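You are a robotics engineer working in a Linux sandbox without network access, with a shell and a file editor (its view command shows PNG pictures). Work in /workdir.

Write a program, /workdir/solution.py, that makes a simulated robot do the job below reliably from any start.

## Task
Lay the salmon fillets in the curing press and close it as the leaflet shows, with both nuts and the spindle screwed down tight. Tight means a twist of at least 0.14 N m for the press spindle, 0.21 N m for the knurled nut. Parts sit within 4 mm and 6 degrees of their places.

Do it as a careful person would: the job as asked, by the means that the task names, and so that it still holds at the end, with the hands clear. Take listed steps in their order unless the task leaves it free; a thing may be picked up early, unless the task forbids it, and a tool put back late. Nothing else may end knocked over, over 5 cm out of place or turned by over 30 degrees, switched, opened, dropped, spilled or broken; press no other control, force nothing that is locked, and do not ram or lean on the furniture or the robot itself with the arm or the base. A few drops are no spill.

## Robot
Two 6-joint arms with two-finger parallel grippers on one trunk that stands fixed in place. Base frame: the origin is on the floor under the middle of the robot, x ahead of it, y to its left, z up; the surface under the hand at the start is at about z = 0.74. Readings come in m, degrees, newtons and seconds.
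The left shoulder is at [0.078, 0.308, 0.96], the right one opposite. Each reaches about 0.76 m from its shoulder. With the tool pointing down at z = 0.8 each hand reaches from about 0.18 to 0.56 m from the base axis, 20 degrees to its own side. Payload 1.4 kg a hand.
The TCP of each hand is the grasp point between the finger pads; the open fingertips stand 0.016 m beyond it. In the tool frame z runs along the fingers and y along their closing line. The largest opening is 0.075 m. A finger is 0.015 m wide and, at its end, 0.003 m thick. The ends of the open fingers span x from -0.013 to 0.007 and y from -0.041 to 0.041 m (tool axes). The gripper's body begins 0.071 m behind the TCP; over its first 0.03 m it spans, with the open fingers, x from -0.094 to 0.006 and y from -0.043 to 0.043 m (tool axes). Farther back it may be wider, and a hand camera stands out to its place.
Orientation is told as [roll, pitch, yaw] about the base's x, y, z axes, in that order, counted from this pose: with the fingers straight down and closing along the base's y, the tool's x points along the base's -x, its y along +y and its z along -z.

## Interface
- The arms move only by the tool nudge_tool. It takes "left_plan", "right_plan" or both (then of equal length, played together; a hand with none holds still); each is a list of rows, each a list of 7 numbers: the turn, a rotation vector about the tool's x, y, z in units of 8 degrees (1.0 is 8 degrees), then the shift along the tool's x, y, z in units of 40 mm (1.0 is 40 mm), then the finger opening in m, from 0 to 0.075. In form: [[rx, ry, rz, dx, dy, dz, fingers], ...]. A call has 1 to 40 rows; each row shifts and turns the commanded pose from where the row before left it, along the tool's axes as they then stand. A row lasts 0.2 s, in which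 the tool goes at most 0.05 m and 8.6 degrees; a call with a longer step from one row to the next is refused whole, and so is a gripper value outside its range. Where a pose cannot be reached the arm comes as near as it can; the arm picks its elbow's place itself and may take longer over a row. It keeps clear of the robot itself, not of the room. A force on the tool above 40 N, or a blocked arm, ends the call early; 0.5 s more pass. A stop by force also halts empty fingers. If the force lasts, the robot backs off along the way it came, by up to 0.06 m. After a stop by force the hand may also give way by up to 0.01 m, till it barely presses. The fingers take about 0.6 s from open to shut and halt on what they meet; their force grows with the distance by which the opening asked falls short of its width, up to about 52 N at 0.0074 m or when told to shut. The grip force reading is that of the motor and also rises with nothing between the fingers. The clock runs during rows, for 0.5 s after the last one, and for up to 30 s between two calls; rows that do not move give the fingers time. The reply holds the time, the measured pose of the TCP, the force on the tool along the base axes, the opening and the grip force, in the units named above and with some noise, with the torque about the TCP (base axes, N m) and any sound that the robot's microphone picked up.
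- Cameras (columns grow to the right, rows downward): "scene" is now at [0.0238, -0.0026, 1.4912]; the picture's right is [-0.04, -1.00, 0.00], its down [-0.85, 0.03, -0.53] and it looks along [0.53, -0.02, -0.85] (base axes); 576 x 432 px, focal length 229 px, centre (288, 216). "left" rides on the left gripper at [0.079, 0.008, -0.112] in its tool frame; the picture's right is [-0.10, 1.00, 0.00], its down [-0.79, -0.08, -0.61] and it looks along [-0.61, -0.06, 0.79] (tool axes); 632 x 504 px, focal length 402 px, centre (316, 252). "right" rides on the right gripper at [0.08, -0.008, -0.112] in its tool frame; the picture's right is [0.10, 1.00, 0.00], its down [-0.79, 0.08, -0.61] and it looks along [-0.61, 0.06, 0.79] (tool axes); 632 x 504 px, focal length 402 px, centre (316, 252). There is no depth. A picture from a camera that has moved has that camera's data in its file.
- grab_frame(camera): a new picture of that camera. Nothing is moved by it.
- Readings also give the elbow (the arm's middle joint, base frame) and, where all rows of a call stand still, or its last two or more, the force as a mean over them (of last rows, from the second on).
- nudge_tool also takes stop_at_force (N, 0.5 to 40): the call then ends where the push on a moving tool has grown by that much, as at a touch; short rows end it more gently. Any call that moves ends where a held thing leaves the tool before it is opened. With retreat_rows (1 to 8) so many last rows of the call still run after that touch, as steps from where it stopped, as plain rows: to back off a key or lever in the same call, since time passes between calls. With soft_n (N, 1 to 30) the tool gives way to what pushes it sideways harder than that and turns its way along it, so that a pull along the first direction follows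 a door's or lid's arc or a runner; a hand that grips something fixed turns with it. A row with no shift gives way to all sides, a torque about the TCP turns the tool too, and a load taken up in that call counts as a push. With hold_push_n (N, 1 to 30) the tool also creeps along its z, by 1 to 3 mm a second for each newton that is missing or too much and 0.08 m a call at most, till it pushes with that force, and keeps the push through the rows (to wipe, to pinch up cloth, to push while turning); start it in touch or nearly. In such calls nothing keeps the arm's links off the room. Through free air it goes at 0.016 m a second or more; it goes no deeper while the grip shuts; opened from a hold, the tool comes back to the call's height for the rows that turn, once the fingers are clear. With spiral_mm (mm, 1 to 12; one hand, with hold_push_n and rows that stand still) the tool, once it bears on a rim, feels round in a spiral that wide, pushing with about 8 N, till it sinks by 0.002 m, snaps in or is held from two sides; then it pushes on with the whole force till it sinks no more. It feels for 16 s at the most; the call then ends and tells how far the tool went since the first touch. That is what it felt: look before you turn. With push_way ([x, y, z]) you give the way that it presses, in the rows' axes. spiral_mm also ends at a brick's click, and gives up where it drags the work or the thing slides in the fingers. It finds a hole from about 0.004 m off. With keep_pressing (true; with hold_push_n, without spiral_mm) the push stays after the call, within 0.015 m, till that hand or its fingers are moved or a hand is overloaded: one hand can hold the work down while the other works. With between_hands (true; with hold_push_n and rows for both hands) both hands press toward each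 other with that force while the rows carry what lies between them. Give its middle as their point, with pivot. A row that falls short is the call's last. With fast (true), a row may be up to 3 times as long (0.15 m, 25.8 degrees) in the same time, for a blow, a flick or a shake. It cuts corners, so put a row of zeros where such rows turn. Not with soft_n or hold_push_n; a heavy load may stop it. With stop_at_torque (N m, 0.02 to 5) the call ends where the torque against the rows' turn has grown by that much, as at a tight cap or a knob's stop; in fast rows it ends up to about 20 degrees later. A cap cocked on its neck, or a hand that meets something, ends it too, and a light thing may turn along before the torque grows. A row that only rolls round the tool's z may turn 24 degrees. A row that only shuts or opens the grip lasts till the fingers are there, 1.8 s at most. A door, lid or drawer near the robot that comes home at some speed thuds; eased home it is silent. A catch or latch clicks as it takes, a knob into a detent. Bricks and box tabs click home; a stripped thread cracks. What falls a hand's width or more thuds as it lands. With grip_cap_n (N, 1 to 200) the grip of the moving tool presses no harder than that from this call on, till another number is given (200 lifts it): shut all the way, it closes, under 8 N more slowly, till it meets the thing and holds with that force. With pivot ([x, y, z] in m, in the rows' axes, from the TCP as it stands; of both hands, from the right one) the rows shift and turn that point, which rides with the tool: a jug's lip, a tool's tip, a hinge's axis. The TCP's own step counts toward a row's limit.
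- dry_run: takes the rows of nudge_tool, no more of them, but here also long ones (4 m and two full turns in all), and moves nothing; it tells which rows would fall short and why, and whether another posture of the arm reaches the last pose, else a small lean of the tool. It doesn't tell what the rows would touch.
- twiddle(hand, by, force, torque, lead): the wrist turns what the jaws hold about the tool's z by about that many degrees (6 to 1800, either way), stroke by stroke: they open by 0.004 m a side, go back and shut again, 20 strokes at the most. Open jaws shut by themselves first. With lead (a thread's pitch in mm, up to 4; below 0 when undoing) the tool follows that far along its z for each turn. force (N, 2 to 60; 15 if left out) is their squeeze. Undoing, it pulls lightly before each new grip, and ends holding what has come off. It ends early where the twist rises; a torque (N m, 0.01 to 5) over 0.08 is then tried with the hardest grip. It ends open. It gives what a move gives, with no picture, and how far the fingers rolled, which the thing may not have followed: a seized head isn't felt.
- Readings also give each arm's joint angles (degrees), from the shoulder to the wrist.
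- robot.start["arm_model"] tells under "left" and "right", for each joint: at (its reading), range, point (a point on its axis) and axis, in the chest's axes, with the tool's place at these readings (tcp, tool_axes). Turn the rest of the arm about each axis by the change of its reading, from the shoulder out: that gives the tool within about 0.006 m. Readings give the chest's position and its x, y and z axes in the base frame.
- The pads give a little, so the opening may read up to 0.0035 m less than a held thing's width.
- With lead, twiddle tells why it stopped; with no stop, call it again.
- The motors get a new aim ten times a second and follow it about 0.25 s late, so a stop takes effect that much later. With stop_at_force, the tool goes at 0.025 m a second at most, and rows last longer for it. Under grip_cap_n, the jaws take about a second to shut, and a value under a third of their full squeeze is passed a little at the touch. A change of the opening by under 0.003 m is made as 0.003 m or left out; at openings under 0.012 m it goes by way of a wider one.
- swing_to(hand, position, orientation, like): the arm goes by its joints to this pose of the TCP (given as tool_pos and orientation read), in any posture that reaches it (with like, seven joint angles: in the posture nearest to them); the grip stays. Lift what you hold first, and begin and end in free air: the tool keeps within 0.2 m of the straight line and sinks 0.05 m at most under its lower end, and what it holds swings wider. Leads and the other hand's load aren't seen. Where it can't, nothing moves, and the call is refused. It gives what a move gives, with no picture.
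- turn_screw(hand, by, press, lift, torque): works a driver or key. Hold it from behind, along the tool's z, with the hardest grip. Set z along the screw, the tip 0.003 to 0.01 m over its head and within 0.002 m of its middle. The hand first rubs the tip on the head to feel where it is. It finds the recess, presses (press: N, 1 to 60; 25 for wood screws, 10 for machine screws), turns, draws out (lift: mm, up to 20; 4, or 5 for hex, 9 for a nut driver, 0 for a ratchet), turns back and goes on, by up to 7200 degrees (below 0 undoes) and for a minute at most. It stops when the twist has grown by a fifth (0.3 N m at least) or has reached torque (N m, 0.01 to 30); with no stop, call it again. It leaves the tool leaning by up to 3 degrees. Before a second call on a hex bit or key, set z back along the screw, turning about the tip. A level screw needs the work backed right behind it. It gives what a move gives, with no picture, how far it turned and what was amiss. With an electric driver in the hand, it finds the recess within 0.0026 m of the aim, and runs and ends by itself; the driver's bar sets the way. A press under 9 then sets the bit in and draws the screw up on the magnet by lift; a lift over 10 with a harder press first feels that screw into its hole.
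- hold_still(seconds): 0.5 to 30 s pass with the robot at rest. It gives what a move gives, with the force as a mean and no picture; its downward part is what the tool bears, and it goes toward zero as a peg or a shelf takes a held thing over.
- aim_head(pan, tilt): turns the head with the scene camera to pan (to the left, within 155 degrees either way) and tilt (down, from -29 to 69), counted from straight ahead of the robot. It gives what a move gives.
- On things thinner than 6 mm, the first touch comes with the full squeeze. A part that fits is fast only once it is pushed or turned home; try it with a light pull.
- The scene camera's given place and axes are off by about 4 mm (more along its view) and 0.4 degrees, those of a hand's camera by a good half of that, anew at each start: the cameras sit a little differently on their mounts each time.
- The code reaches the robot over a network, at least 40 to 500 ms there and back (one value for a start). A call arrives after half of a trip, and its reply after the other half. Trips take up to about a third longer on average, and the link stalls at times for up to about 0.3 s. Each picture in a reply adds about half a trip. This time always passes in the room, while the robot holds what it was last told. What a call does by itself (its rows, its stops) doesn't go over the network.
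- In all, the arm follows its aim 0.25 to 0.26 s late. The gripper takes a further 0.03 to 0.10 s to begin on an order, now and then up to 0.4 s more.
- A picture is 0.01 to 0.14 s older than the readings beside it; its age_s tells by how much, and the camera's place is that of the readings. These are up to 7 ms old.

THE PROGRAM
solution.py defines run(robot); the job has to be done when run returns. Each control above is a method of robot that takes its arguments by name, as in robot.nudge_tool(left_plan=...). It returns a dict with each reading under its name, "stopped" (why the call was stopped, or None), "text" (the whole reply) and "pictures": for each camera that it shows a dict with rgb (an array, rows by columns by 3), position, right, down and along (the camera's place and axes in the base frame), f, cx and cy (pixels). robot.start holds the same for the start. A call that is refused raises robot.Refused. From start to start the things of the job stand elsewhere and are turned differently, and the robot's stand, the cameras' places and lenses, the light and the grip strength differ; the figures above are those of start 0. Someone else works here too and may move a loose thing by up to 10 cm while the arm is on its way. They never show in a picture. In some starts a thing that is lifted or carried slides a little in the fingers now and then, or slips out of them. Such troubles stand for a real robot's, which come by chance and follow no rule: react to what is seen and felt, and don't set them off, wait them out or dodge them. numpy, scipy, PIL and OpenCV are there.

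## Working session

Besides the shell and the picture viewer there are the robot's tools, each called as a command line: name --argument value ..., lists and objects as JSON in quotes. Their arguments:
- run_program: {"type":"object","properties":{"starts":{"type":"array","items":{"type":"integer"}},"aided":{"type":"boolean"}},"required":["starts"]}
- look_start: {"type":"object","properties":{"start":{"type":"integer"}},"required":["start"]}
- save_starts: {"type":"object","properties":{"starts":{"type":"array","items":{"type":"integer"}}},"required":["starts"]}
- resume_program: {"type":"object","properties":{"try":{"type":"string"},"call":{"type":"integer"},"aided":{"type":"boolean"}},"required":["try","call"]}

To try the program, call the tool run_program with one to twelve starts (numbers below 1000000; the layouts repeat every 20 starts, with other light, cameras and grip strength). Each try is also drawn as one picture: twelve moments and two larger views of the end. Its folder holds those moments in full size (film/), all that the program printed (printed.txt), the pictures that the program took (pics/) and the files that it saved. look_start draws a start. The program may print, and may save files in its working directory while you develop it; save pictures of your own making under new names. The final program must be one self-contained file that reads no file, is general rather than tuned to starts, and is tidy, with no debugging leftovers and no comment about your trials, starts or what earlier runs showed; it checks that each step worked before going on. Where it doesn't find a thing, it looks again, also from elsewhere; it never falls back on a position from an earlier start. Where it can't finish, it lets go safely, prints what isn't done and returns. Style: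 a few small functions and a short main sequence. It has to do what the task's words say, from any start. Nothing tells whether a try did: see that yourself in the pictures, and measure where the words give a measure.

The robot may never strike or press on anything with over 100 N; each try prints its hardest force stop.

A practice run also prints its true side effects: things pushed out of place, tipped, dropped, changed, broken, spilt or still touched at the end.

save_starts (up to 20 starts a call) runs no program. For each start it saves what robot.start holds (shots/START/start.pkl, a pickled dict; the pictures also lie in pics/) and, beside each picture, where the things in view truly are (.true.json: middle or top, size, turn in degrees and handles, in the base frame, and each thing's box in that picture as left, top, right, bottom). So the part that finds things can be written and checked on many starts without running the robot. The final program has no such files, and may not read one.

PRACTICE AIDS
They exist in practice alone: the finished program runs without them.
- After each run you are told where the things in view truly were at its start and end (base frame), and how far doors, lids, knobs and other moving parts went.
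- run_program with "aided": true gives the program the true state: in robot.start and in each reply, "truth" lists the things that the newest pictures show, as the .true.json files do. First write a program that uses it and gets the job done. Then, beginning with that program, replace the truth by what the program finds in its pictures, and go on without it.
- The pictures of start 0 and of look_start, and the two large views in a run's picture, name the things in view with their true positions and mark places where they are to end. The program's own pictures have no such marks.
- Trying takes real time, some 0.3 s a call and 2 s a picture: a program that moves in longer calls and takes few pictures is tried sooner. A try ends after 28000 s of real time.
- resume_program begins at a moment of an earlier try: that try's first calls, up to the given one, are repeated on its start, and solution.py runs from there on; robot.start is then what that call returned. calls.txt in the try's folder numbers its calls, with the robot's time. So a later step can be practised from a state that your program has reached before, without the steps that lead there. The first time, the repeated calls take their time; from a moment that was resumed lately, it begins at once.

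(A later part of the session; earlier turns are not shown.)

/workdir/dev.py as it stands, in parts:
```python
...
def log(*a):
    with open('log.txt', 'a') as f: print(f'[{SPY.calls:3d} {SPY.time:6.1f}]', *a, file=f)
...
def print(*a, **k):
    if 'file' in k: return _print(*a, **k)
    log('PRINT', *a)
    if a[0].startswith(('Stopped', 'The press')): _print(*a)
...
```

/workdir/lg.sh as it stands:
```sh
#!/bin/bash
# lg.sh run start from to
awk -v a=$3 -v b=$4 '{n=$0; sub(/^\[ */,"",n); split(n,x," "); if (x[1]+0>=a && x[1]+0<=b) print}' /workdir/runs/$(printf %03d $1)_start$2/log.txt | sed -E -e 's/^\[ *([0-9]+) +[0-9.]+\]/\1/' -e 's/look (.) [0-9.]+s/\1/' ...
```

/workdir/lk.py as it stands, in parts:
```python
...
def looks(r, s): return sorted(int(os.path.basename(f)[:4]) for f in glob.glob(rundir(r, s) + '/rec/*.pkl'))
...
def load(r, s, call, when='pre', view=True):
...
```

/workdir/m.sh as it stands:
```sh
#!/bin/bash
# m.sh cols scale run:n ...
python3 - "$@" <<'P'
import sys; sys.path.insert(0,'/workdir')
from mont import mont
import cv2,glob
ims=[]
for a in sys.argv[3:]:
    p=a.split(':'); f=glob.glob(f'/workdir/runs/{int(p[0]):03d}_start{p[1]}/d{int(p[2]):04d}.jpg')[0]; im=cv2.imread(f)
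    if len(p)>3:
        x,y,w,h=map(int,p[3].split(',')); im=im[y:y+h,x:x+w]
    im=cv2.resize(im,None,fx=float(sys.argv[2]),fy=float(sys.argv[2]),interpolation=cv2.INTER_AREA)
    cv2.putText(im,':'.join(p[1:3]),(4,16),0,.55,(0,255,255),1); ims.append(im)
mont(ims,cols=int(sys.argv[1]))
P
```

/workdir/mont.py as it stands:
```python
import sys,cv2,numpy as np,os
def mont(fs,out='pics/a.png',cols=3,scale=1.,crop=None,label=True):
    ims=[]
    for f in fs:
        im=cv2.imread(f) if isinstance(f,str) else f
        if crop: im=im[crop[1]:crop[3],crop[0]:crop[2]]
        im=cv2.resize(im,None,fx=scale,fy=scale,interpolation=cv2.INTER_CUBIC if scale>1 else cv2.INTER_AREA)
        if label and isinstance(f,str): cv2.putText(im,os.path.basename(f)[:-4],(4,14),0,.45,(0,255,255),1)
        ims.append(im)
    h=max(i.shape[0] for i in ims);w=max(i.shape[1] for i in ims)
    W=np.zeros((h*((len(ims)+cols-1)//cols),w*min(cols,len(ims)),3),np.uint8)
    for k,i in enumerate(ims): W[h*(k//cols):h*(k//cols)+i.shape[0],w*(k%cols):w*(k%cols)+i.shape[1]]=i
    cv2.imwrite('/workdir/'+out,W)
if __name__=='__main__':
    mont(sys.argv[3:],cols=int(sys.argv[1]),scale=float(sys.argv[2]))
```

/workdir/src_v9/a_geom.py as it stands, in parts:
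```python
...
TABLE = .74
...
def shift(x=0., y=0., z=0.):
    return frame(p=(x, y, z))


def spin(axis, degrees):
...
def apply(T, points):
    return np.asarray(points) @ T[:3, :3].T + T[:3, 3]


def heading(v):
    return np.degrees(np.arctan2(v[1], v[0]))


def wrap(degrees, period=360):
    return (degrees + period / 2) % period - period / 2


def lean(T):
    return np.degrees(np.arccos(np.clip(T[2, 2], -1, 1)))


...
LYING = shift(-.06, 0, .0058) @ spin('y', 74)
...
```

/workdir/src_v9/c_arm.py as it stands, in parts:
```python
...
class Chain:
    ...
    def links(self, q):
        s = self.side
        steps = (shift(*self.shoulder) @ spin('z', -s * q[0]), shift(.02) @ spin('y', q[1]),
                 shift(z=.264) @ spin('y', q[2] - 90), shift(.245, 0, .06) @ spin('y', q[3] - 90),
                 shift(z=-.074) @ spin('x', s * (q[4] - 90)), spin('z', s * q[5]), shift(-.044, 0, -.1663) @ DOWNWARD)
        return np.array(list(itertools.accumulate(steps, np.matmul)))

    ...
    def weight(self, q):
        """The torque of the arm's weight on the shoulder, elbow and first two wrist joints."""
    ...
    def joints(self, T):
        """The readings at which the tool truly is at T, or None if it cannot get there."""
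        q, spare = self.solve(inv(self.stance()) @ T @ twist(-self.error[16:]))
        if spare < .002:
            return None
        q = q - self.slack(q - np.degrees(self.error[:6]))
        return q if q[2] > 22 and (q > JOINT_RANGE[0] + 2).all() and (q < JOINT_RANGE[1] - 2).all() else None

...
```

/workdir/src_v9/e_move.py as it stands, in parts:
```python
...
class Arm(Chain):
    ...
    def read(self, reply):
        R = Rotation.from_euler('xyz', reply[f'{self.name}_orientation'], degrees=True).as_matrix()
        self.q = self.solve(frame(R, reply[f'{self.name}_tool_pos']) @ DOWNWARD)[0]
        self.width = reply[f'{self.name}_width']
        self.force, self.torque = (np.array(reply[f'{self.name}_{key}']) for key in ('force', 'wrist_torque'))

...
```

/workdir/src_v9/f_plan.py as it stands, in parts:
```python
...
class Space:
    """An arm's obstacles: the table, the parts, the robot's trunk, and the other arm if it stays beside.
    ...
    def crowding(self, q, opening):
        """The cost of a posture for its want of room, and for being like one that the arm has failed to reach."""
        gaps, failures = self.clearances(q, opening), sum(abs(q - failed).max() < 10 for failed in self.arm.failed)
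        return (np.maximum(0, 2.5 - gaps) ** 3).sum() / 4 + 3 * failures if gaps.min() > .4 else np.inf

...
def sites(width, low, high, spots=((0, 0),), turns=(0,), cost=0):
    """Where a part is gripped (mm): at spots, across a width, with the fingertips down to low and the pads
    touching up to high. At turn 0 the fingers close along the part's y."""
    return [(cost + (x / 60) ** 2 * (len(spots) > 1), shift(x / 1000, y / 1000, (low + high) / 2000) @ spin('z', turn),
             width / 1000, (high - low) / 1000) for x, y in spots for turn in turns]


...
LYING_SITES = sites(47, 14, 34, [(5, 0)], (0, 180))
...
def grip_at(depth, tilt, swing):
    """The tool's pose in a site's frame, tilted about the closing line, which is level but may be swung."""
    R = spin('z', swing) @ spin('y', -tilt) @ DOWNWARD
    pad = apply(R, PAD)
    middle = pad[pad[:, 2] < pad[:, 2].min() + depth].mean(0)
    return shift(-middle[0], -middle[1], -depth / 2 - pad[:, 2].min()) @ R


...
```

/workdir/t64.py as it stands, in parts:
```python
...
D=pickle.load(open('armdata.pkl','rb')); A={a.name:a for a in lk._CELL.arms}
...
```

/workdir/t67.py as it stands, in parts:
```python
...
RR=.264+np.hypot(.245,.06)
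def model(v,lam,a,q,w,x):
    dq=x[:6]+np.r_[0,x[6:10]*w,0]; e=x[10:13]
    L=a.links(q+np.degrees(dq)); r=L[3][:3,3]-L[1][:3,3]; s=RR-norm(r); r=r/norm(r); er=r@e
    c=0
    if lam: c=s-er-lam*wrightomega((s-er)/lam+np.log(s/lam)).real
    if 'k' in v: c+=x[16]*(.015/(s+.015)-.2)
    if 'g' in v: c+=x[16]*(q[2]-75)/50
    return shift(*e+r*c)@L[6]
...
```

```bash
cd /workdir && cat > t68.py <<'E'
from t67 import *
def job2(key):
    a=A[key[1]]; keep=[]
    for x in D[key]:
        if all(abs(x[1]-y[1]).max()>(9 if x[1][2]>50 else 3) for y in keep): keep.append(x)
    Q=np.array([x[1] for x in keep]); W=[a.weight(q) for q in Q]; x=np.zeros(17); pr=np.r_[a.SIGMA[:10],.02,.02,.02,.005,.005,.005,.01]; pr[3]*=2
    def res(x,raw=False):
        o=np.array([np.r_[(T-M)[:3,3]*1000,np.degrees(cv2.Rodrigues((T@inv(M))[:3,:3])[0].ravel()-x[13:16])] for (c,q,T,l),w in zip(keep,W) if raw or q[2]>55 for M in [model('',0,a,q,w,x)]])
        return o if raw else np.r_[(o/[1,1,1,.25,.25,.25]).ravel(),x/pr]
    x=least_squares(res,x,x_scale=.01,max_nfev=8).x
    x=least_squares(res,x,loss='soft_l1',x_scale=.01,max_nfev=8).x; o=res(x,True); out=[]
    for (c,q,T,l),w,d in zip(keep,W,o):
        L=a.links(q+np.degrees(x[:6]+np.r_[0,x[6:10]*w,0])); r=L[3][:3,3]-L[1][:3,3]; s=RR-norm(r); r=r/norm(r)
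        out.append((s*1000,r@x[10:13]*1000,r@d[:3],norm(d[:3]-r*(r@d[:3])),q[2],c))
    return key,x,np.array(out)
if __name__=='__main__':
    F=Pool(2).map(job2,sorted(D),1); pickle.dump(F,open('armfit3.pkl','wb'))
    for k,x,o in sorted(F,key=lambda f:f[1][10]):
        t=o[:,0]-o[:,1]
        print(f'{k[0]:2d}{k[1][0]} p{np.degrees(x[3]):5.1f} y{np.degrees(x[4])*A[k[1]].side:5.1f} r{np.degrees(x[5])*A[k[1]].side:5.1f} e',(x[10:13]*1000).round().astype(int),*[f'{lo}:{np.median(o[m,2]):.0f}({m.sum()})' for lo,hi in ((-40,-12),(-12,-5),(-5,0),(0,5),(5,10),(10,18),(18,30),(30,50)) for m in [(t>lo)&(t<=hi)] if m.any()])
E
time python3 t68.py
```

```text
17l p -5.4 y  0.9 r -2.7 e [-21  -4   5] 18:2(2) 30:1(8)
11l p -3.5 y -1.3 r  0.7 e [-15   1   4] 10:-0(1) 18:-1(8) 30:-1(4)
 6r p -1.5 y -1.2 r  4.6 e [-5  2  4] 5:-3(4) 10:-1(14) 18:-1(20) 30:-0(12)
13l p -1.7 y -0.6 r  1.1 e [-4  2  6] 30:-0(2)
15l p -0.9 y -2.4 r  2.4 e [-3  7  5] 5:-1(1) 18:-1(9) 30:0(2)
 5r p -0.3 y -0.0 r -7.2 e [-2 -6  3] 5:-0(1) 10:-0(6) 18:-1(7) 30:-1(8)
 4r p -0.7 y  0.8 r -2.6 e [-1 -4  4] 5:-2(2) 10:-0(10) 18:-1(9) 30:0(7)
12r p -0.2 y -1.0 r -1.0 e [0 0 2] 0:-1(3) 5:-1(5) 10:-1(15) 18:-0(5) 30:-1(6)
 5l p  0.7 y  0.9 r  5.5 e [ 0  1 -2] 0:1(1) 5:1(4) 10:1(3) 18:0(7) 30:0(3)
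18r p -0.4 y  0.5 r -0.2 e [ 1 -1  4] 0:-2(1) 5:-2(2) 10:-1(13) 18:-5(4) 30:-0(6)
13r p  1.1 y -0.6 r -2.9 e [2 1 0] 5:-1(2) 10:-1(6) 18:-1(8) 30:-1(5)
 7l p  0.8 y  2.3 r -1.5 e [ 2 -3  1] 10:1(1) 18:1(2) 30:0(6)
 7r p -0.3 y -1.7 r -4.4 e [ 2 -2  5] 5:-1(2) 10:0(6) 18:0(11) 30:-0(5)
15r p  0.4 y  0.2 r -3.0 e [ 3 -2  2] 0:1(1) 5:1(4) 10:-0(2) 18:0(4) 30:0(8)
14r p  0.8 y -0.5 r  0.7 e [4 1 2] 5:-0(1) 10:0(6) 18:0(6) 30:0(7)
10r p  1.3 y -0.1 r  4.3 e [4 4 1] 0:-1(2) 5:-1(5) 10:-1(5) 18:-1(8) 30:0(7)
19l p  0.7 y -1.4 r -3.9 e [5 0 3] 10:1(2) 18:1(1) 30:0(6)
 8r p  0.9 y -1.2 r  0.3 e [6 1 2] -12:-3(1) -5:-1(6) 0:-0(5) 5:-0(6) 10:-0(8) 18:-0(3) 30:-0(8)
 8l p  1.2 y  2.2 r  0.6 e [ 6 -2  2] 0:-0(1) 5:-0(2) 10:0(7) 18:-0(7) 30:1(5)
10l p  2.2 y -1.7 r  0.4 e [ 7  3 -2] -5:-4(1) 10:1(2) 18:0(5) 30:0(6)
14l p  2.0 y  0.0 r  2.0 e [ 8  0 -1] 0:1(1) 18:-0(6) 30:-0(5)
 6l p  2.7 y -1.8 r -1.6 e [9 2 0] -5:-0(2) 0:-0(1) 5:1(1) 10:0(6) 18:1(2) 30:-0(3)
16l p  2.5 y -0.8 r  2.9 e [ 9  2 -1] -12:-3(1) -5:-2(2) 10:1(1) 18:0(4) 30:-0(6)
17r p  2.0 y  0.2 r -0.5 e [11  0  3] -12:-3(1) -5:-2(3) 0:-2(4) 5:-0(6) 10:-2(6) 18:-0(6) 30:-0(5)
12l p  3.1 y  1.5 r  5.3 e [11  1 -3] 0:-0(3) 10:-0(10) 18:-0(6) 30:0(3)
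16r p  3.3 y  1.9 r  1.5 e [13 -2 -2] -5:-2(2) 0:-0(2) 5:0(7) 10:-0(2) 18:-0(2) 30:0(7)
18l p  3.7 y  2.2 r  2.8 e [14 -1 -2] -12:-12(2) -5:-4(3) 0:-1(2) 5:-1(4) 10:-2(1) 18:-1(5) 30:0(3)
19r p  4.2 y -1.1 r -0.4 e [15  1 -3] -12:-10(2) -5:-4(1) 0:-4(2) 5:-2(5) 10:-0(4) 18:-1(4) 30:-0(7)
11r p  4.6 y  1.3 r -3.3 e [18 -5 -1] -40:-16(1) -12:-9(3) -5:-10(3) 0:-6(4) 5:-3(2) 18:0(2) 30:0(7)
 4l p  9.6 y -1.1 r  0.8 e [ 31   2 -12] -12:-11(6) -5:-8(4) 0:-6(3) 5:-6(2) 10:-4(4) 18:-5(3) 30:-9(3)
real	0m10.556s
user	0m19.467s
sys	0m0.071s
```

```bash
cd /workdir && ./lg.sh 30 13 700 790 | grep -v "^[0-9]* trim" | tail -42 | cut -c1-140
```

```text
748 PRINT press beam: the right arm has no clear way
750 r w37.7 beam 0.38 err[-1 34 -1] tilt 0/2 inhand [-13.7 -11.3 41.3] off [-0.1 -1.5 36.5] turn 0.6 lean 0.2 | low: beam0.4 nut0.2 nut0.2
750 NOT SEATED beam [-0.1 -1.5 36.5] turn 0.6 lean 0.2
751 r w37.7 beam 0.34 err[-1 34 -1] tilt 0/2 inhand [-13.7 -11.3 41.3] off [-0.1 -1.5 36.5] turn 0.6 lean 0.2 | low: beam0.3 nut0.1 nut0.1
752 PRINT press beam: the right arm has no clear way
754 r w37.7 beam 0.33 err[-1 34 -1] tilt 0/2 inhand [-13.7 -11.3 41.3] off [-0.1 -1.5 36.5] turn 0.6 lean 0.2 | low: beam0.3 nut0.1 nut0.2
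754 NOT SEATED beam [-0.1 -1.5 36.5] turn 0.6 lean 0.2
755 r w37.7 beam 0.38 err[-1 34 -1] tilt 0/2 inhand [-13.8 -11.3 41.3] off [-0.1 -1.5 36.5] turn 0.6 lean 0.2 | low: beam0.4 nut0.1 nut0.2
756 PRINT press beam: the right arm has no clear way
758 r w37.7 beam 0.39 err[-1 34 -1] tilt 0/2 inhand [-13.8 -11.3 41.3] off [-0.1 -1.6 36.5] turn 0.6 lean 0.2 | low: beam0.4 nut0.1 nut0.2
758 NOT SEATED beam [-0.1 -1.6 36.5] turn 0.6 lean 0.2
759 r w37.7 beam 0.40 err[-1 34 -1] tilt 0/2 inhand [-13.8 -11.3 41.3] off [-0.1 -1.6 36.5] turn 0.6 lean 0.2 | low: beam0.4 nut0.2 nut0.2
760 PRINT press beam: the right arm has no clear way
762 r w37.7 beam 0.39 err[-1 34 -1] tilt 0/2 inhand [-13.8 -11.3 41.3] off [-0.1 -1.6 36.5] turn 0.6 lean 0.2 | low: beam0.4 nut0.2 nut0.2
762 NOT SEATED beam [-0.1 -1.6 36.5] turn 0.6 lean 0.2
763 r w37.7 beam 0.39 err[-1 34 -1] tilt 0/2 inhand [-13.8 -11.3 41.3] off [-0.1 -1.6 36.5] turn 0.6 lean 0.2 | low: beam0.4 nut0.1 nut0.2
764 PRINT press beam: the right arm has no clear way
766 r w37.7 beam 0.39 err[-1 34 -1] tilt 0/2 inhand [-13.8 -11.3 41.3] off [-0.1 -1.6 36.5] turn 0.6 lean 0.2 | low: beam0.4 nut0.2 nut0.2
766 NOT SEATED beam [-0.1 -1.6 36.5] turn 0.6 lean 0.2
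767 r w37.7 beam 0.37 err[-1 34 -1] tilt 0/2 inhand [-13.8 -11.3 41.3] off [-0.1 -1.6 36.5] turn 0.6 lean 0.2 | low: beam0.4 nut0.1 nut0.2
768 PRINT press beam: the right arm has no clear way
770 r w37.7 beam 0.39 err[-1 34 -1] tilt 0/2 inhand [-13.8 -11.3 41.3] off [-0.1 -1.7 36.5] turn 0.6 lean 0.2 | low: beam0.4 nut0.2 nut0.2
770 NOT SEATED beam [-0.1 -1.7 36.5] turn 0.6 lean 0.2
771 r w37.7 beam 0.40 err[-1 34 -1] tilt 0/2 inhand [-13.8 -11.3 41.2] off [-0.1 -1.7 36.5] turn 0.6 lean 0.2 | low: beam0.4 nut0.1 nut0.2
772 PRINT press beam: the right arm has no clear way
774 r w37.7 beam 0.39 err[-1 34 -1] tilt 0/2 inhand [-13.8 -11.3 41.2] off [-0.1 -1.7 36.5] turn 0.6 lean 0.2 | low: beam0.4 nut0.1 nut0.2
774 NOT SEATED beam [-0.1 -1.7 36.5] turn 0.6 lean 0.2
775 r w37.7 beam 0.36 err[-1 34 -1] tilt 0/2 inhand [-13.8 -11.3 41.2] off [-0.1 -1.7 36.5] turn 0.6 lean 0.2 | low: beam0.4 nut0.1 nut0.2
776 PRINT press beam: the right arm has no clear way
778 r w37.7 beam 0.35 err[-1 34 -1] tilt 0/2 inhand [-13.8 -11.3 41.2] off [-0.2 -1.8 36.5] turn 0.6 lean 0.2 | low: beam0.4 nut0.2 nut0.2
778 NOT SEATED beam [-0.2 -1.8 36.5] turn 0.6 lean 0.2
779 r w37.7 beam 0.34 err[-1 34 -1] tilt 0/2 inhand [-13.8 -11.3 41.2] off [-0.2 -1.8 36.5] turn 0.6 lean 0.2 | low: beam0.3 nut0.2 nut0.3
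780 PRINT press beam: the right arm has no clear way
782 r w37.7 beam 0.35 err[-1 34 -1] tilt 0/2 inhand [-13.8 -11.3 41.2] off [-0.2 -1.8 36.5] turn 0.6 lean 0.2 | low: beam0.3 nut0.2 nut0.3
782 NOT SEATED beam [-0.2 -1.8 36.5] turn 0.6 lean 0.2
783 r w37.7 beam 0.38 err[-1 34 -1] tilt 0/2 inhand [-13.8 -11.3 41.2] off [-0.2 -1.8 36.5] turn 0.6 lean 0.2 | low: beam0.4 nut0.1 nut0.2
784 PRINT press beam: the right arm has no clear way
786 r w37.7 beam 0.36 err[-1 34 -1] tilt 0/2 inhand [-13.8 -11.3 41.2] off [-0.2 -1.8 36.5] turn 0.6 lean 0.2 | low: beam0.4 nut0.1 nut0.2
786 NOT SEATED beam [-0.2 -1.8 36.5] turn 0.6 lean 0.2
787 r w37.7 beam 0.39 err[-1 34 -1] tilt 0/2 inhand [-13.8 -11.3 41.2] off [-0.2 -1.8 36.5] turn 0.6 lean 0.2 | low: beam0.4 nut0.2 nut0.2
788 PRINT Stopped, as the right arm has no clear way Not done: press beam, collar, collar, knurled nut, knurled nut, press spindle
790 END cpu 298
```

```bash
cd /workdir && for s in 6 18 17; do echo "== $s"; grep -a -E "PULL|TAKE|SPOT|PRINT" runs/030_start$s/log.txt | grep -a -i -E "spind|SPOT" | sed -E -e 's/^\[ *([0-9]+) +[0-9.]+\]/\1/' -e 's/\[ +/[/g' -e 's/ +/ /g' -e 's/\.[0-9]?( |\])/\1/g' -e 's/press spindle: the//' | awk '$1>950' | cut -c1-120; done
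```

```text
== 6
981 PULL spindl [766 -229 745] right catch [790 -196 795] q [5 91 25 2 64 -97] legs [-114 34] 0s
995 PULL spindl [760 -227 745] right catch [787 -187 795] q [6 89 29 0 64 -97] legs [-115 32 ] 0s
1014 PULL spindl [749 -222 746 ] right catch [772 -167 795] q [7 83 42 -6 64 -97] legs [-118 -21] 0s
1028 PULL spindl [742 -224 745] right catch [737 -173 799] q [10 74 48 -1 88 5 ] legs [-118 -22] 1s
1041 PULL spindl [732 -236 746] right catch [718 -188 799] q [9 67 61 -8 89 5] legs [-118 -20 ] 1s
1055 PULL spindl [693 -255 745] right catch [690 -204 800 ] q [8 60 76 -16 89 5] legs [-118 -17] 1s
1069 TAKE spindl [679 -266 745] right ROUGH cost 5 tilt 45 swing -30 open 66 at [1 -0 67]
1084 PRINT  fingers have missed the press spindle
1088 PRINT  press spindle is not where it was
1092 PRINT  press spindle has moved
1094 TAKE spindl [633 -289 745] right ROUGH cost 2 tilt 45 swing 15 open 66 at [1 -0 67]
1103 PRINT  press spindle is not in the hand as it should be
1114 PRINT  press spindle has moved
1116 TAKE spindl [618 -285 746 ] right ROUGH cost 2 tilt 38 swing 15 open 66 at [0 -0 67]
1119 PRINT  right arm cannot reach that far
1121 TAKE spindl [618 -285 746] right ROUGH cost 2 tilt 38 swing 15 open 66 at [1 -0 67]
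1133 PRINT  press spindle is not in the hand as it should be
1146 PRINT  press spindle has moved
1150 TAKE spindl [623 -285 747] right ROUGH cost 3 tilt 45 swing 15 open 66 at [2 -0 67 ]
1163 PRINT  press spindle is not in the hand as it should be
1166 SPOT [316 -69 745] 42 2s
1178 TAKE spindl [315 -70 746] right cost 0 tilt 0 swing -0 open 69 at [0 -0 67]
1189 PRINT  press spindle is not in the hand as it should be
1198 PRINT Stopped, as the press spindle is not in its place Not done: press spindle
== 18
1025 PULL spindl [767 -89 745] right catch [783 -146 792] q [8 87 34 -6 86 88] legs [-117 -26 ] 0s
1038 PULL spindl [734 -76 744] right catch [746 -131 798] q [9 75 51 -3 86 87] legs [-116 -29] 1s
1054 PULL spindl [727 -70 745] right catch [757 -122 797] q [10 80 41 1 86 87] legs [-116 -30] 0s
1070 TAKE spindl [716 -63 745] right ROUGH cost 8 tilt 58 swing 30 open 66 at [2 -0 67 ]
1088 PRINT  fingers have missed the press spindle
1090 PRINT  press spindle has moved
1092 TAKE spindl [673 -60 744] right ROUGH cost 9 tilt 58 swing -30 open 64 at [0 -0 67]
1102 PRINT  press spindle has moved
1106 PULL spindl [674 -68 745] right catch [733 -114 800 ] q [19 74 45 2 93 -43 ] legs [-79 11] 4s
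1119 TAKE spindl [671 -88 745] right ROUGH cost 1 tilt 30 swing -15 open 66 at [0 0 67]
1130 PRINT  fingers have missed the press spindle
1134 PRINT  press spindle has moved
1138 TAKE spindl [719 -28 746 ] right ROUGH cost 2 tilt 45 swing -15 open 66 at [3 0 66]
1148 PRINT  fingers have missed the press spindle
1150 TAKE spindl [722 -32 750] right ROUGH cost 3 tilt 45 swing -15 open 66 at [3 0 66]
1161 PRINT  fingers have missed the press spindle
1165 TAKE spindl [725 -31 748] right ROUGH cost 2 tilt 45 swing -15 open 75 at [1 0 67]
1175 PRINT  fingers have missed the press spindle
1177 PRINT  press spindle has moved
1179 TAKE spindl [720 -10 746] right cost 2 tilt 45 swing 0 open 69 at [-1 -0 68 ]
1192 PRINT  fingers have missed the press spindle
1194 TAKE spindl [720 -13 746] right ROUGH cost 2 tilt 45 swing -15 open 66 at [-1 -0 68 ]
1205 PRINT  fingers have missed the press spindle
1207 TAKE spindl [719 -18 749] right ROUGH cost 2 tilt 45 swing -15 open 66 at [-0 -0 67]
1217 PRINT  fingers have missed the press spindle
1217 PRINT Stopped, as the press spindle is not in its place Not done: press spindle
== 17
1029 PULL spindl [784 -360 743] right catch [766 -348 801 ] q [-3 72 51 -6 90 -0] legs [1 -80 ] 16s
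1041 PRINT  press spindle has moved
1043 PULL spindl [775 -359 746] right catch [781 -437 801] q [-7 78 42 -9 93 -44] legs [-13 119] 12s
1057 PRINT  press spindle has moved
1059 PULL spindl [769 -255 746] right catch [798 -299 795] q [5 81 46 -14 95 -87] legs [-120 1] 0s
1073 TAKE spindl [756 -251 745] right ROUGH cost 9 tilt 58 swing 30 open 75 at [0 -0 67]
1084 PRINT  fingers have missed the press spindle
1086 PRINT  press spindle has moved
1088 PRINT  press spindle has moved
1090 TAKE spindl [706 -246 745] right ROUGH cost 5 tilt 54 swing -30 open 66 at [1 0 67]
1109 SPOT [305 -51 745] 22 2s
1121 PRINT  press spindle has moved
1123 TAKE spindl [297 -22 742] left cost 0 tilt 10 swing 0 open 69 at [-0 -0 67]
```

```bash
cd /workdir && cat tr.py | head -20; python3 - <<'E'
from lk import *
for s in range(20):
    fs=sorted(glob.glob(f'runs/0[23]*_start{s}/log.txt'))
    fs=[f for f in fs if b'spindl [' in open(f,'rb').read()]
    if not fs: print(s,'none'); continue
    L=[l for l in open(fs[-1],errors='ignore') if ('TAKE spindl' in l or 'PULL spindl' in l)]
    r=int(fs[-1][5:8])
    try:
        cs=looks(r,s); c0=int(L[0][1:].split()[0]); c=max(c for c in cs if c<=c0)
        cell,arm,_,R=load(r,s,c,'post',False); T=cell.stock[18].pose
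        a=min(cell.arms,key=lambda a:norm(a.shoulder-T[:3,3])); k=apply(T,[0,0,.067])
        print(s,r,'knob',(k*1000).round(),'lean',round(lean(T)),'rad',round(norm((k-a.shoulder)[:2])*1000),'tip->knob heading rel',round(wrap(heading(T[:3,2])-heading(k-a.shoulder))),''.join('P' if 'PULL' in l else 'r' if 'ROUGH' in l else 'T' for l in L))
    except Exception as e: print(s,r,e,[l[14:70] for l in L][:3])
E
```

```text
import json,sys,pickle
def things(s):
    out=[]
    for c in ['scene','left','right']:
        for t in json.load(open(f'shots/{s}/pics/000_{c}.true.json'))['things']:
            if not any(o['name']==t['name'] and o['centre']==t['centre'] for o in out): out.append(t)
    return out
if __name__=='__main__':
    from collections import defaultdict
    D=defaultdict(list)
    for s in range(20):
        for t in things(s): D[t['name']].append((s,t))
    for n,l in D.items():
        print(n, l[0][1]['size'], len(l), set(k for _,t in l for k in t))
        print('   ', '; '.join(f"{s}:({t['centre'][0]:.2f},{t['centre'][1]:.2f},{t['centre'][2]:.3f}) {t['yaw']:.0f}"+(f" t{t['tilt']}" if t['tilt'] else '') for s,t in l))
0 none
1 none
2 none
3 25 knob [ 622. -464.  762.] lean 78 rad 586 tip->knob heading rel -67 rrT
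4 26 knob [ 749. -295.  764.] lean 74 rad 689 tip->knob heading rel -22 rT
5 30 knob [ 586. -401.  764.] lean 74 rad 535 tip->knob heading rel -110 T
6 30 knob [ 813. -186.  765.] lean 73 rad 762 tip->knob heading rel 34 PPPPPPrrrrrT
7 30 knob [ 644. -231.  764.] lean 74 rad 588 tip->knob heading rel 131 TT
8 26 knob [ 702. -109.  764.] lean 73 rad 669 tip->knob heading rel -17 rT
9 none
10 30 knob [ 434. -416.  764.] lean 73 rad 391 tip->knob heading rel -150 T
11 30 knob [ 554. -514.  764.] lean 75 rad 539 tip->knob heading rel 44 TrPPPPPr
12 30 knob [ 556. -445.  763.] lean 75 rad 517 tip->knob heading rel -38 T
13 26 knob [ 757. -289.  764.] lean 74 rad 697 tip->knob heading rel 39 rPPPP
14 30 knob [ 703. -417.  764.] lean 74 rad 654 tip->knob heading rel 67 rT
15 26 knob [ 505. -203.  763.] lean 75 rad 456 tip->knob heading rel 16 T
16 30 knob [732.  11. 764.] lean 73 rad 740 tip->knob heading rel 22 PrT
17 30 knob [ 777. -424.  764.] lean 73 rad 727 tip->knob heading rel -88 PPPrrT
18 30 knob [ 776. -154.  762.] lean 76 rad 730 tip->knob heading rel -95 PPPrrPrrrrTrr
19 30 knob [ 577. -504.  763.] lean 74 rad 556 tip->knob heading rel -149 TT
```

```bash
cd /workdir && ls runs/030_start6/d1*.jpg | sed 's/.*d//;s/.jpg//' | tr '\n' ' '; echo; ls runs/030_start18/d1*.jpg | sed 's/.*d//;s/.jpg//' | tr '\n' ' '
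```

```text
1003 1014 1018 1020 1028 1032 1034 1041 1045 1047 1055 1059 1061 1069 1073 1077 1080 1088 1092 1094 1096 1099 1103 1105 1106 1114 1116 1118 1121 1123 1128 1133 1135 1136 1146 1150 1154 1158 1163 1165 1166 1170 1178 1182 1184 1189 1191 1192 
1005 1013 1020 1025 1029 1031 1038 1042 1045 1054 1058 1061 1070 1072 1076 1082 1090 1092 1095 1098 1102 1106 1109 1111 1119 1123 1126 1134 1138 1140 1143 1150 1152 1156 1165 1167 1170 1177 1179 1181 1184 1194 1196 1199 1207 1209 1212 
```

```bash
cd /workdir && ./m.sh 4 .36 30:6:1020:200,200,860,700 30:6:1047:200,200,860,700 30:6:1080:200,200,860,700 30:6:1103:200,200,860,700 30:6:1189:200,200,860,700 30:18:1031:200,200,860,700 30:18:1082:200,200,860,700 30:18:1126:200,200,860,700
```

```text
(no output)
```

View /workdir/pics/a.png

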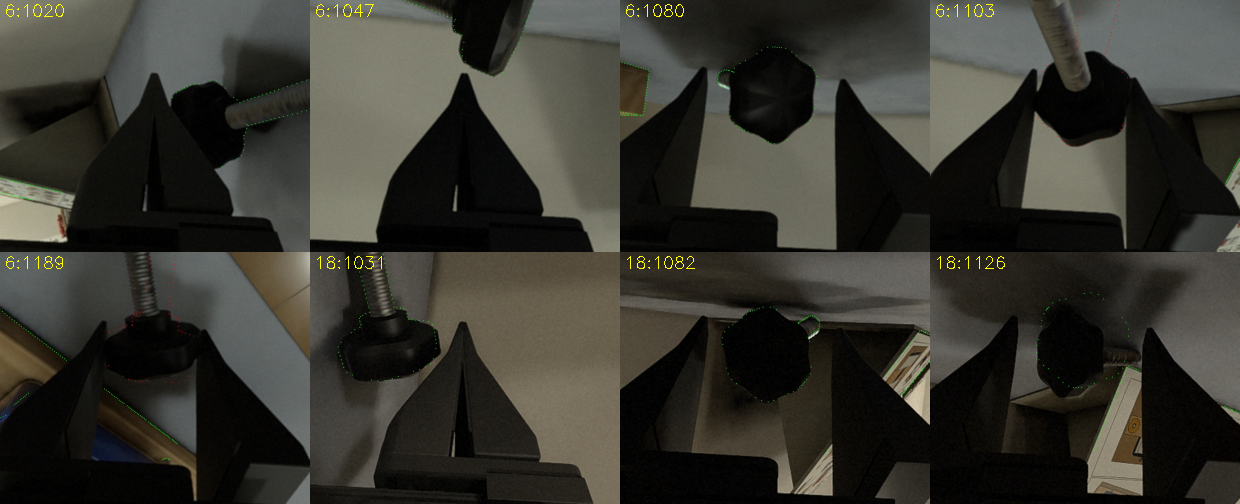

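```bash
cd /workdir && cat > t69.py <<'E'
from lk import *
import lk
cell=lk._CELL; w=cell.world; arm=cell.arms[1]; t=cell.stock[18]; w.things=[t]
def test(name,places,rel,swings,tilts=(30,38,42,45,48,50,52,54,56,58,61,65),rolls=(0,)):
    for rad in np.arange(.78,.6,-.004):
        pose=shift(.06+rad,-.3,TABLE)@spin('z',rel)@shift(-.0044)@LYING; t.place=pose
        base=inv(pose)@shift(*apply(pose,[0,0,.0625])[:2],TABLE)@spin('z',heading(pose[:3,2])); sp=Space(w,arm,t,pose)
        for cost,site,width,depth in places:
          for tilt in tilts:
            for sw in swings:
                T=pose@base@site@grip_at(depth,tilt,sw); q=arm.joints(T)
                if q is None or arm.joints(shift(.002,0,.02)@T) is None: continue
                for op in (width+.01,width+.02,width+.035,.075):
                    if op<=.075 and (c:=sp.crowding(q,op))<4: return f'{name} {rad*1000:.0f} (tilt {tilt} sw {sw} op {op*1000:.0f} c{c:.1f})'
    return name+' -'
face=[(0,shift(.0016,0,.0242)@spin('y',-16)@s,wd,d) for _,s,wd,d in [x for turn,sg in((90,-1),(270,1)) for x in sites(15,2,16,[(0,sg*17)],(turn,))+sites(15,10,22,[(0,sg*10)],(turn,))]]
for rel in (0,34,60,90,120,150,180):
    print(rel,test('rim',LYING_SITES,rel,(0,15,-15)),test('shaft',sites(11.5,3,14,[(-48,0)],(0,180))+sites(11.5,8,19,[(-30,0)],(0,180)),rel,(0,15,-15,30,-30,42,-42)),test('face',face,rel,(0,15,-15,30,-30,42,-42)))
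E
python3 t69.py
```

```text
0 rim 716 (tilt 58 sw 0 op 57 c2.0) shaft 756 (tilt 54 sw 0 op 22 c2.2) face 704 (tilt 54 sw -42 op 35 c3.2)
34 rim 708 (tilt 58 sw -15 op 57 c2.1) shaft 748 (tilt 54 sw -30 op 32 c2.4) face 748 (tilt 54 sw 42 op 35 c3.2)
60 rim 664 (tilt 58 sw -15 op 57 c2.1) shaft 716 (tilt 54 sw -42 op 46 c2.2) face 752 (tilt 58 sw 15 op 50 c3.6)
90 rim - shaft 632 (tilt 54 sw -42 op 46 c2.2) face 748 (tilt 65 sw -15 op 35 c1.2)
120 rim 664 (tilt 58 sw 15 op 57 c2.1) shaft 644 (tilt 56 sw 15 op 75 c2.3) face 724 (tilt 65 sw -30 op 35 c1.7)
150 rim 712 (tilt 58 sw 15 op 57 c2.1) shaft 676 (tilt 56 sw 15 op 75 c2.3) face 688 (tilt 65 sw -42 op 50 c0.6)
180 rim 716 (tilt 58 sw 0 op 57 c1.9) shaft 676 (tilt 56 sw 0 op 46 c3.4) face 604 (tilt 65 sw 42 op 50 c0.6)
```

```bash
cd /workdir && cat slips.py; python3 slips.py 2>&1 | tail -50 | cut -c1-150
```

```text
import sys,re; from lk import *
N={'dish':'curing dish','rack':'drain rack','fillet':'salmon fillet','lemon':'lemon slice','cucumb':'cucumber slice','sachet':'juniper sachet','plate':'press plate','cap':'thrust cap','beam':'press beam','collar':'collar','nut':'knurled nut','spindl':'press spindle'}
for r in map(int,sys.argv[1:]):
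  for d in sorted(glob.glob(f'runs/{r:03d}_start*')):
    s=int(d.split('start')[1]); k=None
    C=open(d+'/calls_full.txt',errors='ignore').read().split('\n')
    for l in open(d+'/log.txt',errors='ignore'):
        if 'TAKE' in l: k=l.split('TAKE ')[1].split()[0]; tk=l
        if ' ! ' in l and ('left the tool' in l or 'thud' in l):
            c=int(l[1:].split()[0]); i=[j for j,h in enumerate(C) if h.startswith(f'{c} ')][0]
            a='left' if 'left_plan' in C[i] else 'right'; p=np.array(eval(re.search(a+r'_tool_pos: (\[.*?\])',C[i+1])[1]))
            after=''
            for c2 in [x for x in looks(r,s) if x>c][:6]:
                T=[x for x in recd(r,s,c2)['truth'] or [] if x['name']==N[k] and norm(np.array(x['centre'][:2])-p[:2])<.2]
                if T: x=min(T,key=lambda x:norm(np.array(x['centre'])-p)); after=f"{x['centre']} tilt {x['tilt']}"; break
            print(f'{r}:{s}:{c}',k,'+%d'%(c-int(tk[1:].split()[0])),'cap' if 'cap_n' in C[i] else '',re.search(r'row \d+|thud',l)[0],'of',re.search(r"plan': (\d+)",C[i])[1] if 'plan' in C[i] else '',p.round(3).tolist(),after)
```

```bash
cd /workdir && python3 slips.py 18 19 20 21 22 23 24 25 26 27 28 30 2>&1 | tail -50 | cut -c1-150
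```

```text
22:8:992 nut +371  row 28 of 40 [0.52, 0.201, 0.915] 
24:0:881 nut +204  row 14 of 14 [0.505, 0.177, 0.919] 
24:1:487 fillet +12  row 4 of 7 [0.427, -0.021, 0.839] 
24:1:1316 nut +205  row 14 of 15 [0.44, 0.144, 0.915] 
24:3:1461 spindl +303 cap row 2 of 2 [0.53, 0.054, 0.949] 
24:3:1474 spindl +316  row 13 of 13 [0.53, 0.055, 0.945] 
24:5:960 nut +242  row 14 of 15 [0.47, 0.218, 0.918] 
26:10:163 fillet +6  row 4 of 7 [0.653, -0.247, 0.79] [0.651, -0.25, 0.767] tilt 0
26:10:886 nut +145  row 9 of 9 [0.498, -0.056, 0.93] 
26:10:893 nut +152  row 9 of 9 [0.495, -0.049, 0.93] 
26:10:900 nut +159  row 9 of 9 [0.495, -0.049, 0.93] 
26:10:908 nut +167  row 1 of 9 [0.495, -0.05, 0.93] 
26:10:1001 nut +260  row 9 of 9 [0.445, 0.167, 0.921] 
26:10:1002 nut +261  row 1 of 2 [0.445, 0.167, 0.922] 
26:10:1061 spindl +39  thud of 2 [0.469, 0.056, 0.962] [0.348, 0.084, 0.777] tilt 180
26:10:1091 spindl +18  thud of 4 [0.389, 0.018, 0.904] [0.379, -0.047, 0.777] tilt 180
26:10:1141 spindl +39  thud of 17 [0.383, -0.025, 0.944] 
26:12:130 fillet +9 cap row 2 of 2 [0.338, -0.15, 0.781] [0.346, -0.152, 0.782] tilt 31
26:13:636 nut +12  row 7 of 7 [0.342, 0.097, 0.796] [0.329, 0.105, 0.754] tilt 90
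26:13:1058 nut +261  row 2 of 9 [0.483, 0.175, 0.912] [0.465, 0.167, 0.905] tilt 180
26:13:1066 nut +269  row 9 of 9 [0.439, 0.158, 0.913] [0.465, 0.167, 0.905] tilt 180
26:13:1073 nut +276  row 9 of 9 [0.482, 0.176, 0.911] [0.464, 0.167, 0.905] tilt 180
26:13:1083 nut +286  row 1 of 9 [0.437, 0.176, 0.914] [0.463, 0.167, 0.905] tilt 180
26:13:1091 nut +294  row 9 of 9 [0.439, 0.16, 0.915] [0.463, 0.167, 0.905] tilt 180
26:13:1147 spindl +35  thud of 21 [0.405, -0.07, 0.899] 
26:14:79 rack +7  row 7 of 7 [0.507, 0.188, 0.824] [0.493, 0.26, 0.769] tilt 0
26:14:140 fillet +9  row 5 of 6 [0.341, -0.216, 0.91] [0.364, -0.213, 0.761] tilt 0
26:15:727 nut +121  row 4 of 9 [0.482, -0.101, 0.918] 
26:15:735 nut +129  row 4 of 9 [0.481, -0.101, 0.918] 
26:15:745 nut +139  row 4 of 9 [0.481, -0.101, 0.92] 
26:15:756 nut +150  row 4 of 9 [0.481, -0.101, 0.92] 
26:15:765 nut +159  row 2 of 2 [0.481, -0.099, 0.918] 
26:4:283 sachet +37  row 11 of 11 [0.423, 0.49, 0.862] [0.415, 0.492, 0.749] tilt 0
26:4:1032 nut +218  row 8 of 9 [0.488, 0.139, 0.927] 
26:4:1040 nut +226  row 8 of 10 [0.53, 0.144, 0.926] 
26:4:1048 nut +234  row 9 of 9 [0.484, 0.14, 0.926] 
26:4:1057 nut +243  row 9 of 9 [0.485, 0.14, 0.927] 
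26:4:1073 nut +259  row 2 of 9 [0.482, 0.141, 0.924] 
26:4:1299 spindl +188  row 7 of 9 [0.521, 0.002, 0.955] [0.497, 0.03, 0.885] tilt 0
26:4:1315 spindl +204  row 9 of 9 [0.519, 0.0, 0.956] [0.497, 0.03, 0.885] tilt 0
26:4:1323 spindl +212  row 8 of 9 [0.518, 0.0, 0.956] [0.497, 0.03, 0.885] tilt 0
26:7:387 cucumb +7 cap row 2 of 2 [0.426, -0.449, 0.758] [0.428, -0.449, 0.745] tilt 0
26:7:795 nut +126  row 6 of 8 [0.475, -0.062, 0.921] 
26:7:803 nut +134  row 3 of 8 [0.467, -0.051, 0.919] 
26:7:812 nut +143  row 4 of 8 [0.467, -0.052, 0.919] 
Traceback (most recent call last):
  File "/workdir/slips.py", line 14, in <module>
    T=[x for x in recd(r,s,c2)['truth'] or [] if x['name']==N[k] and norm(np.array(x['centre'][:2])-p[:2])<.2]
                                                            ~^^^
KeyError: None
```

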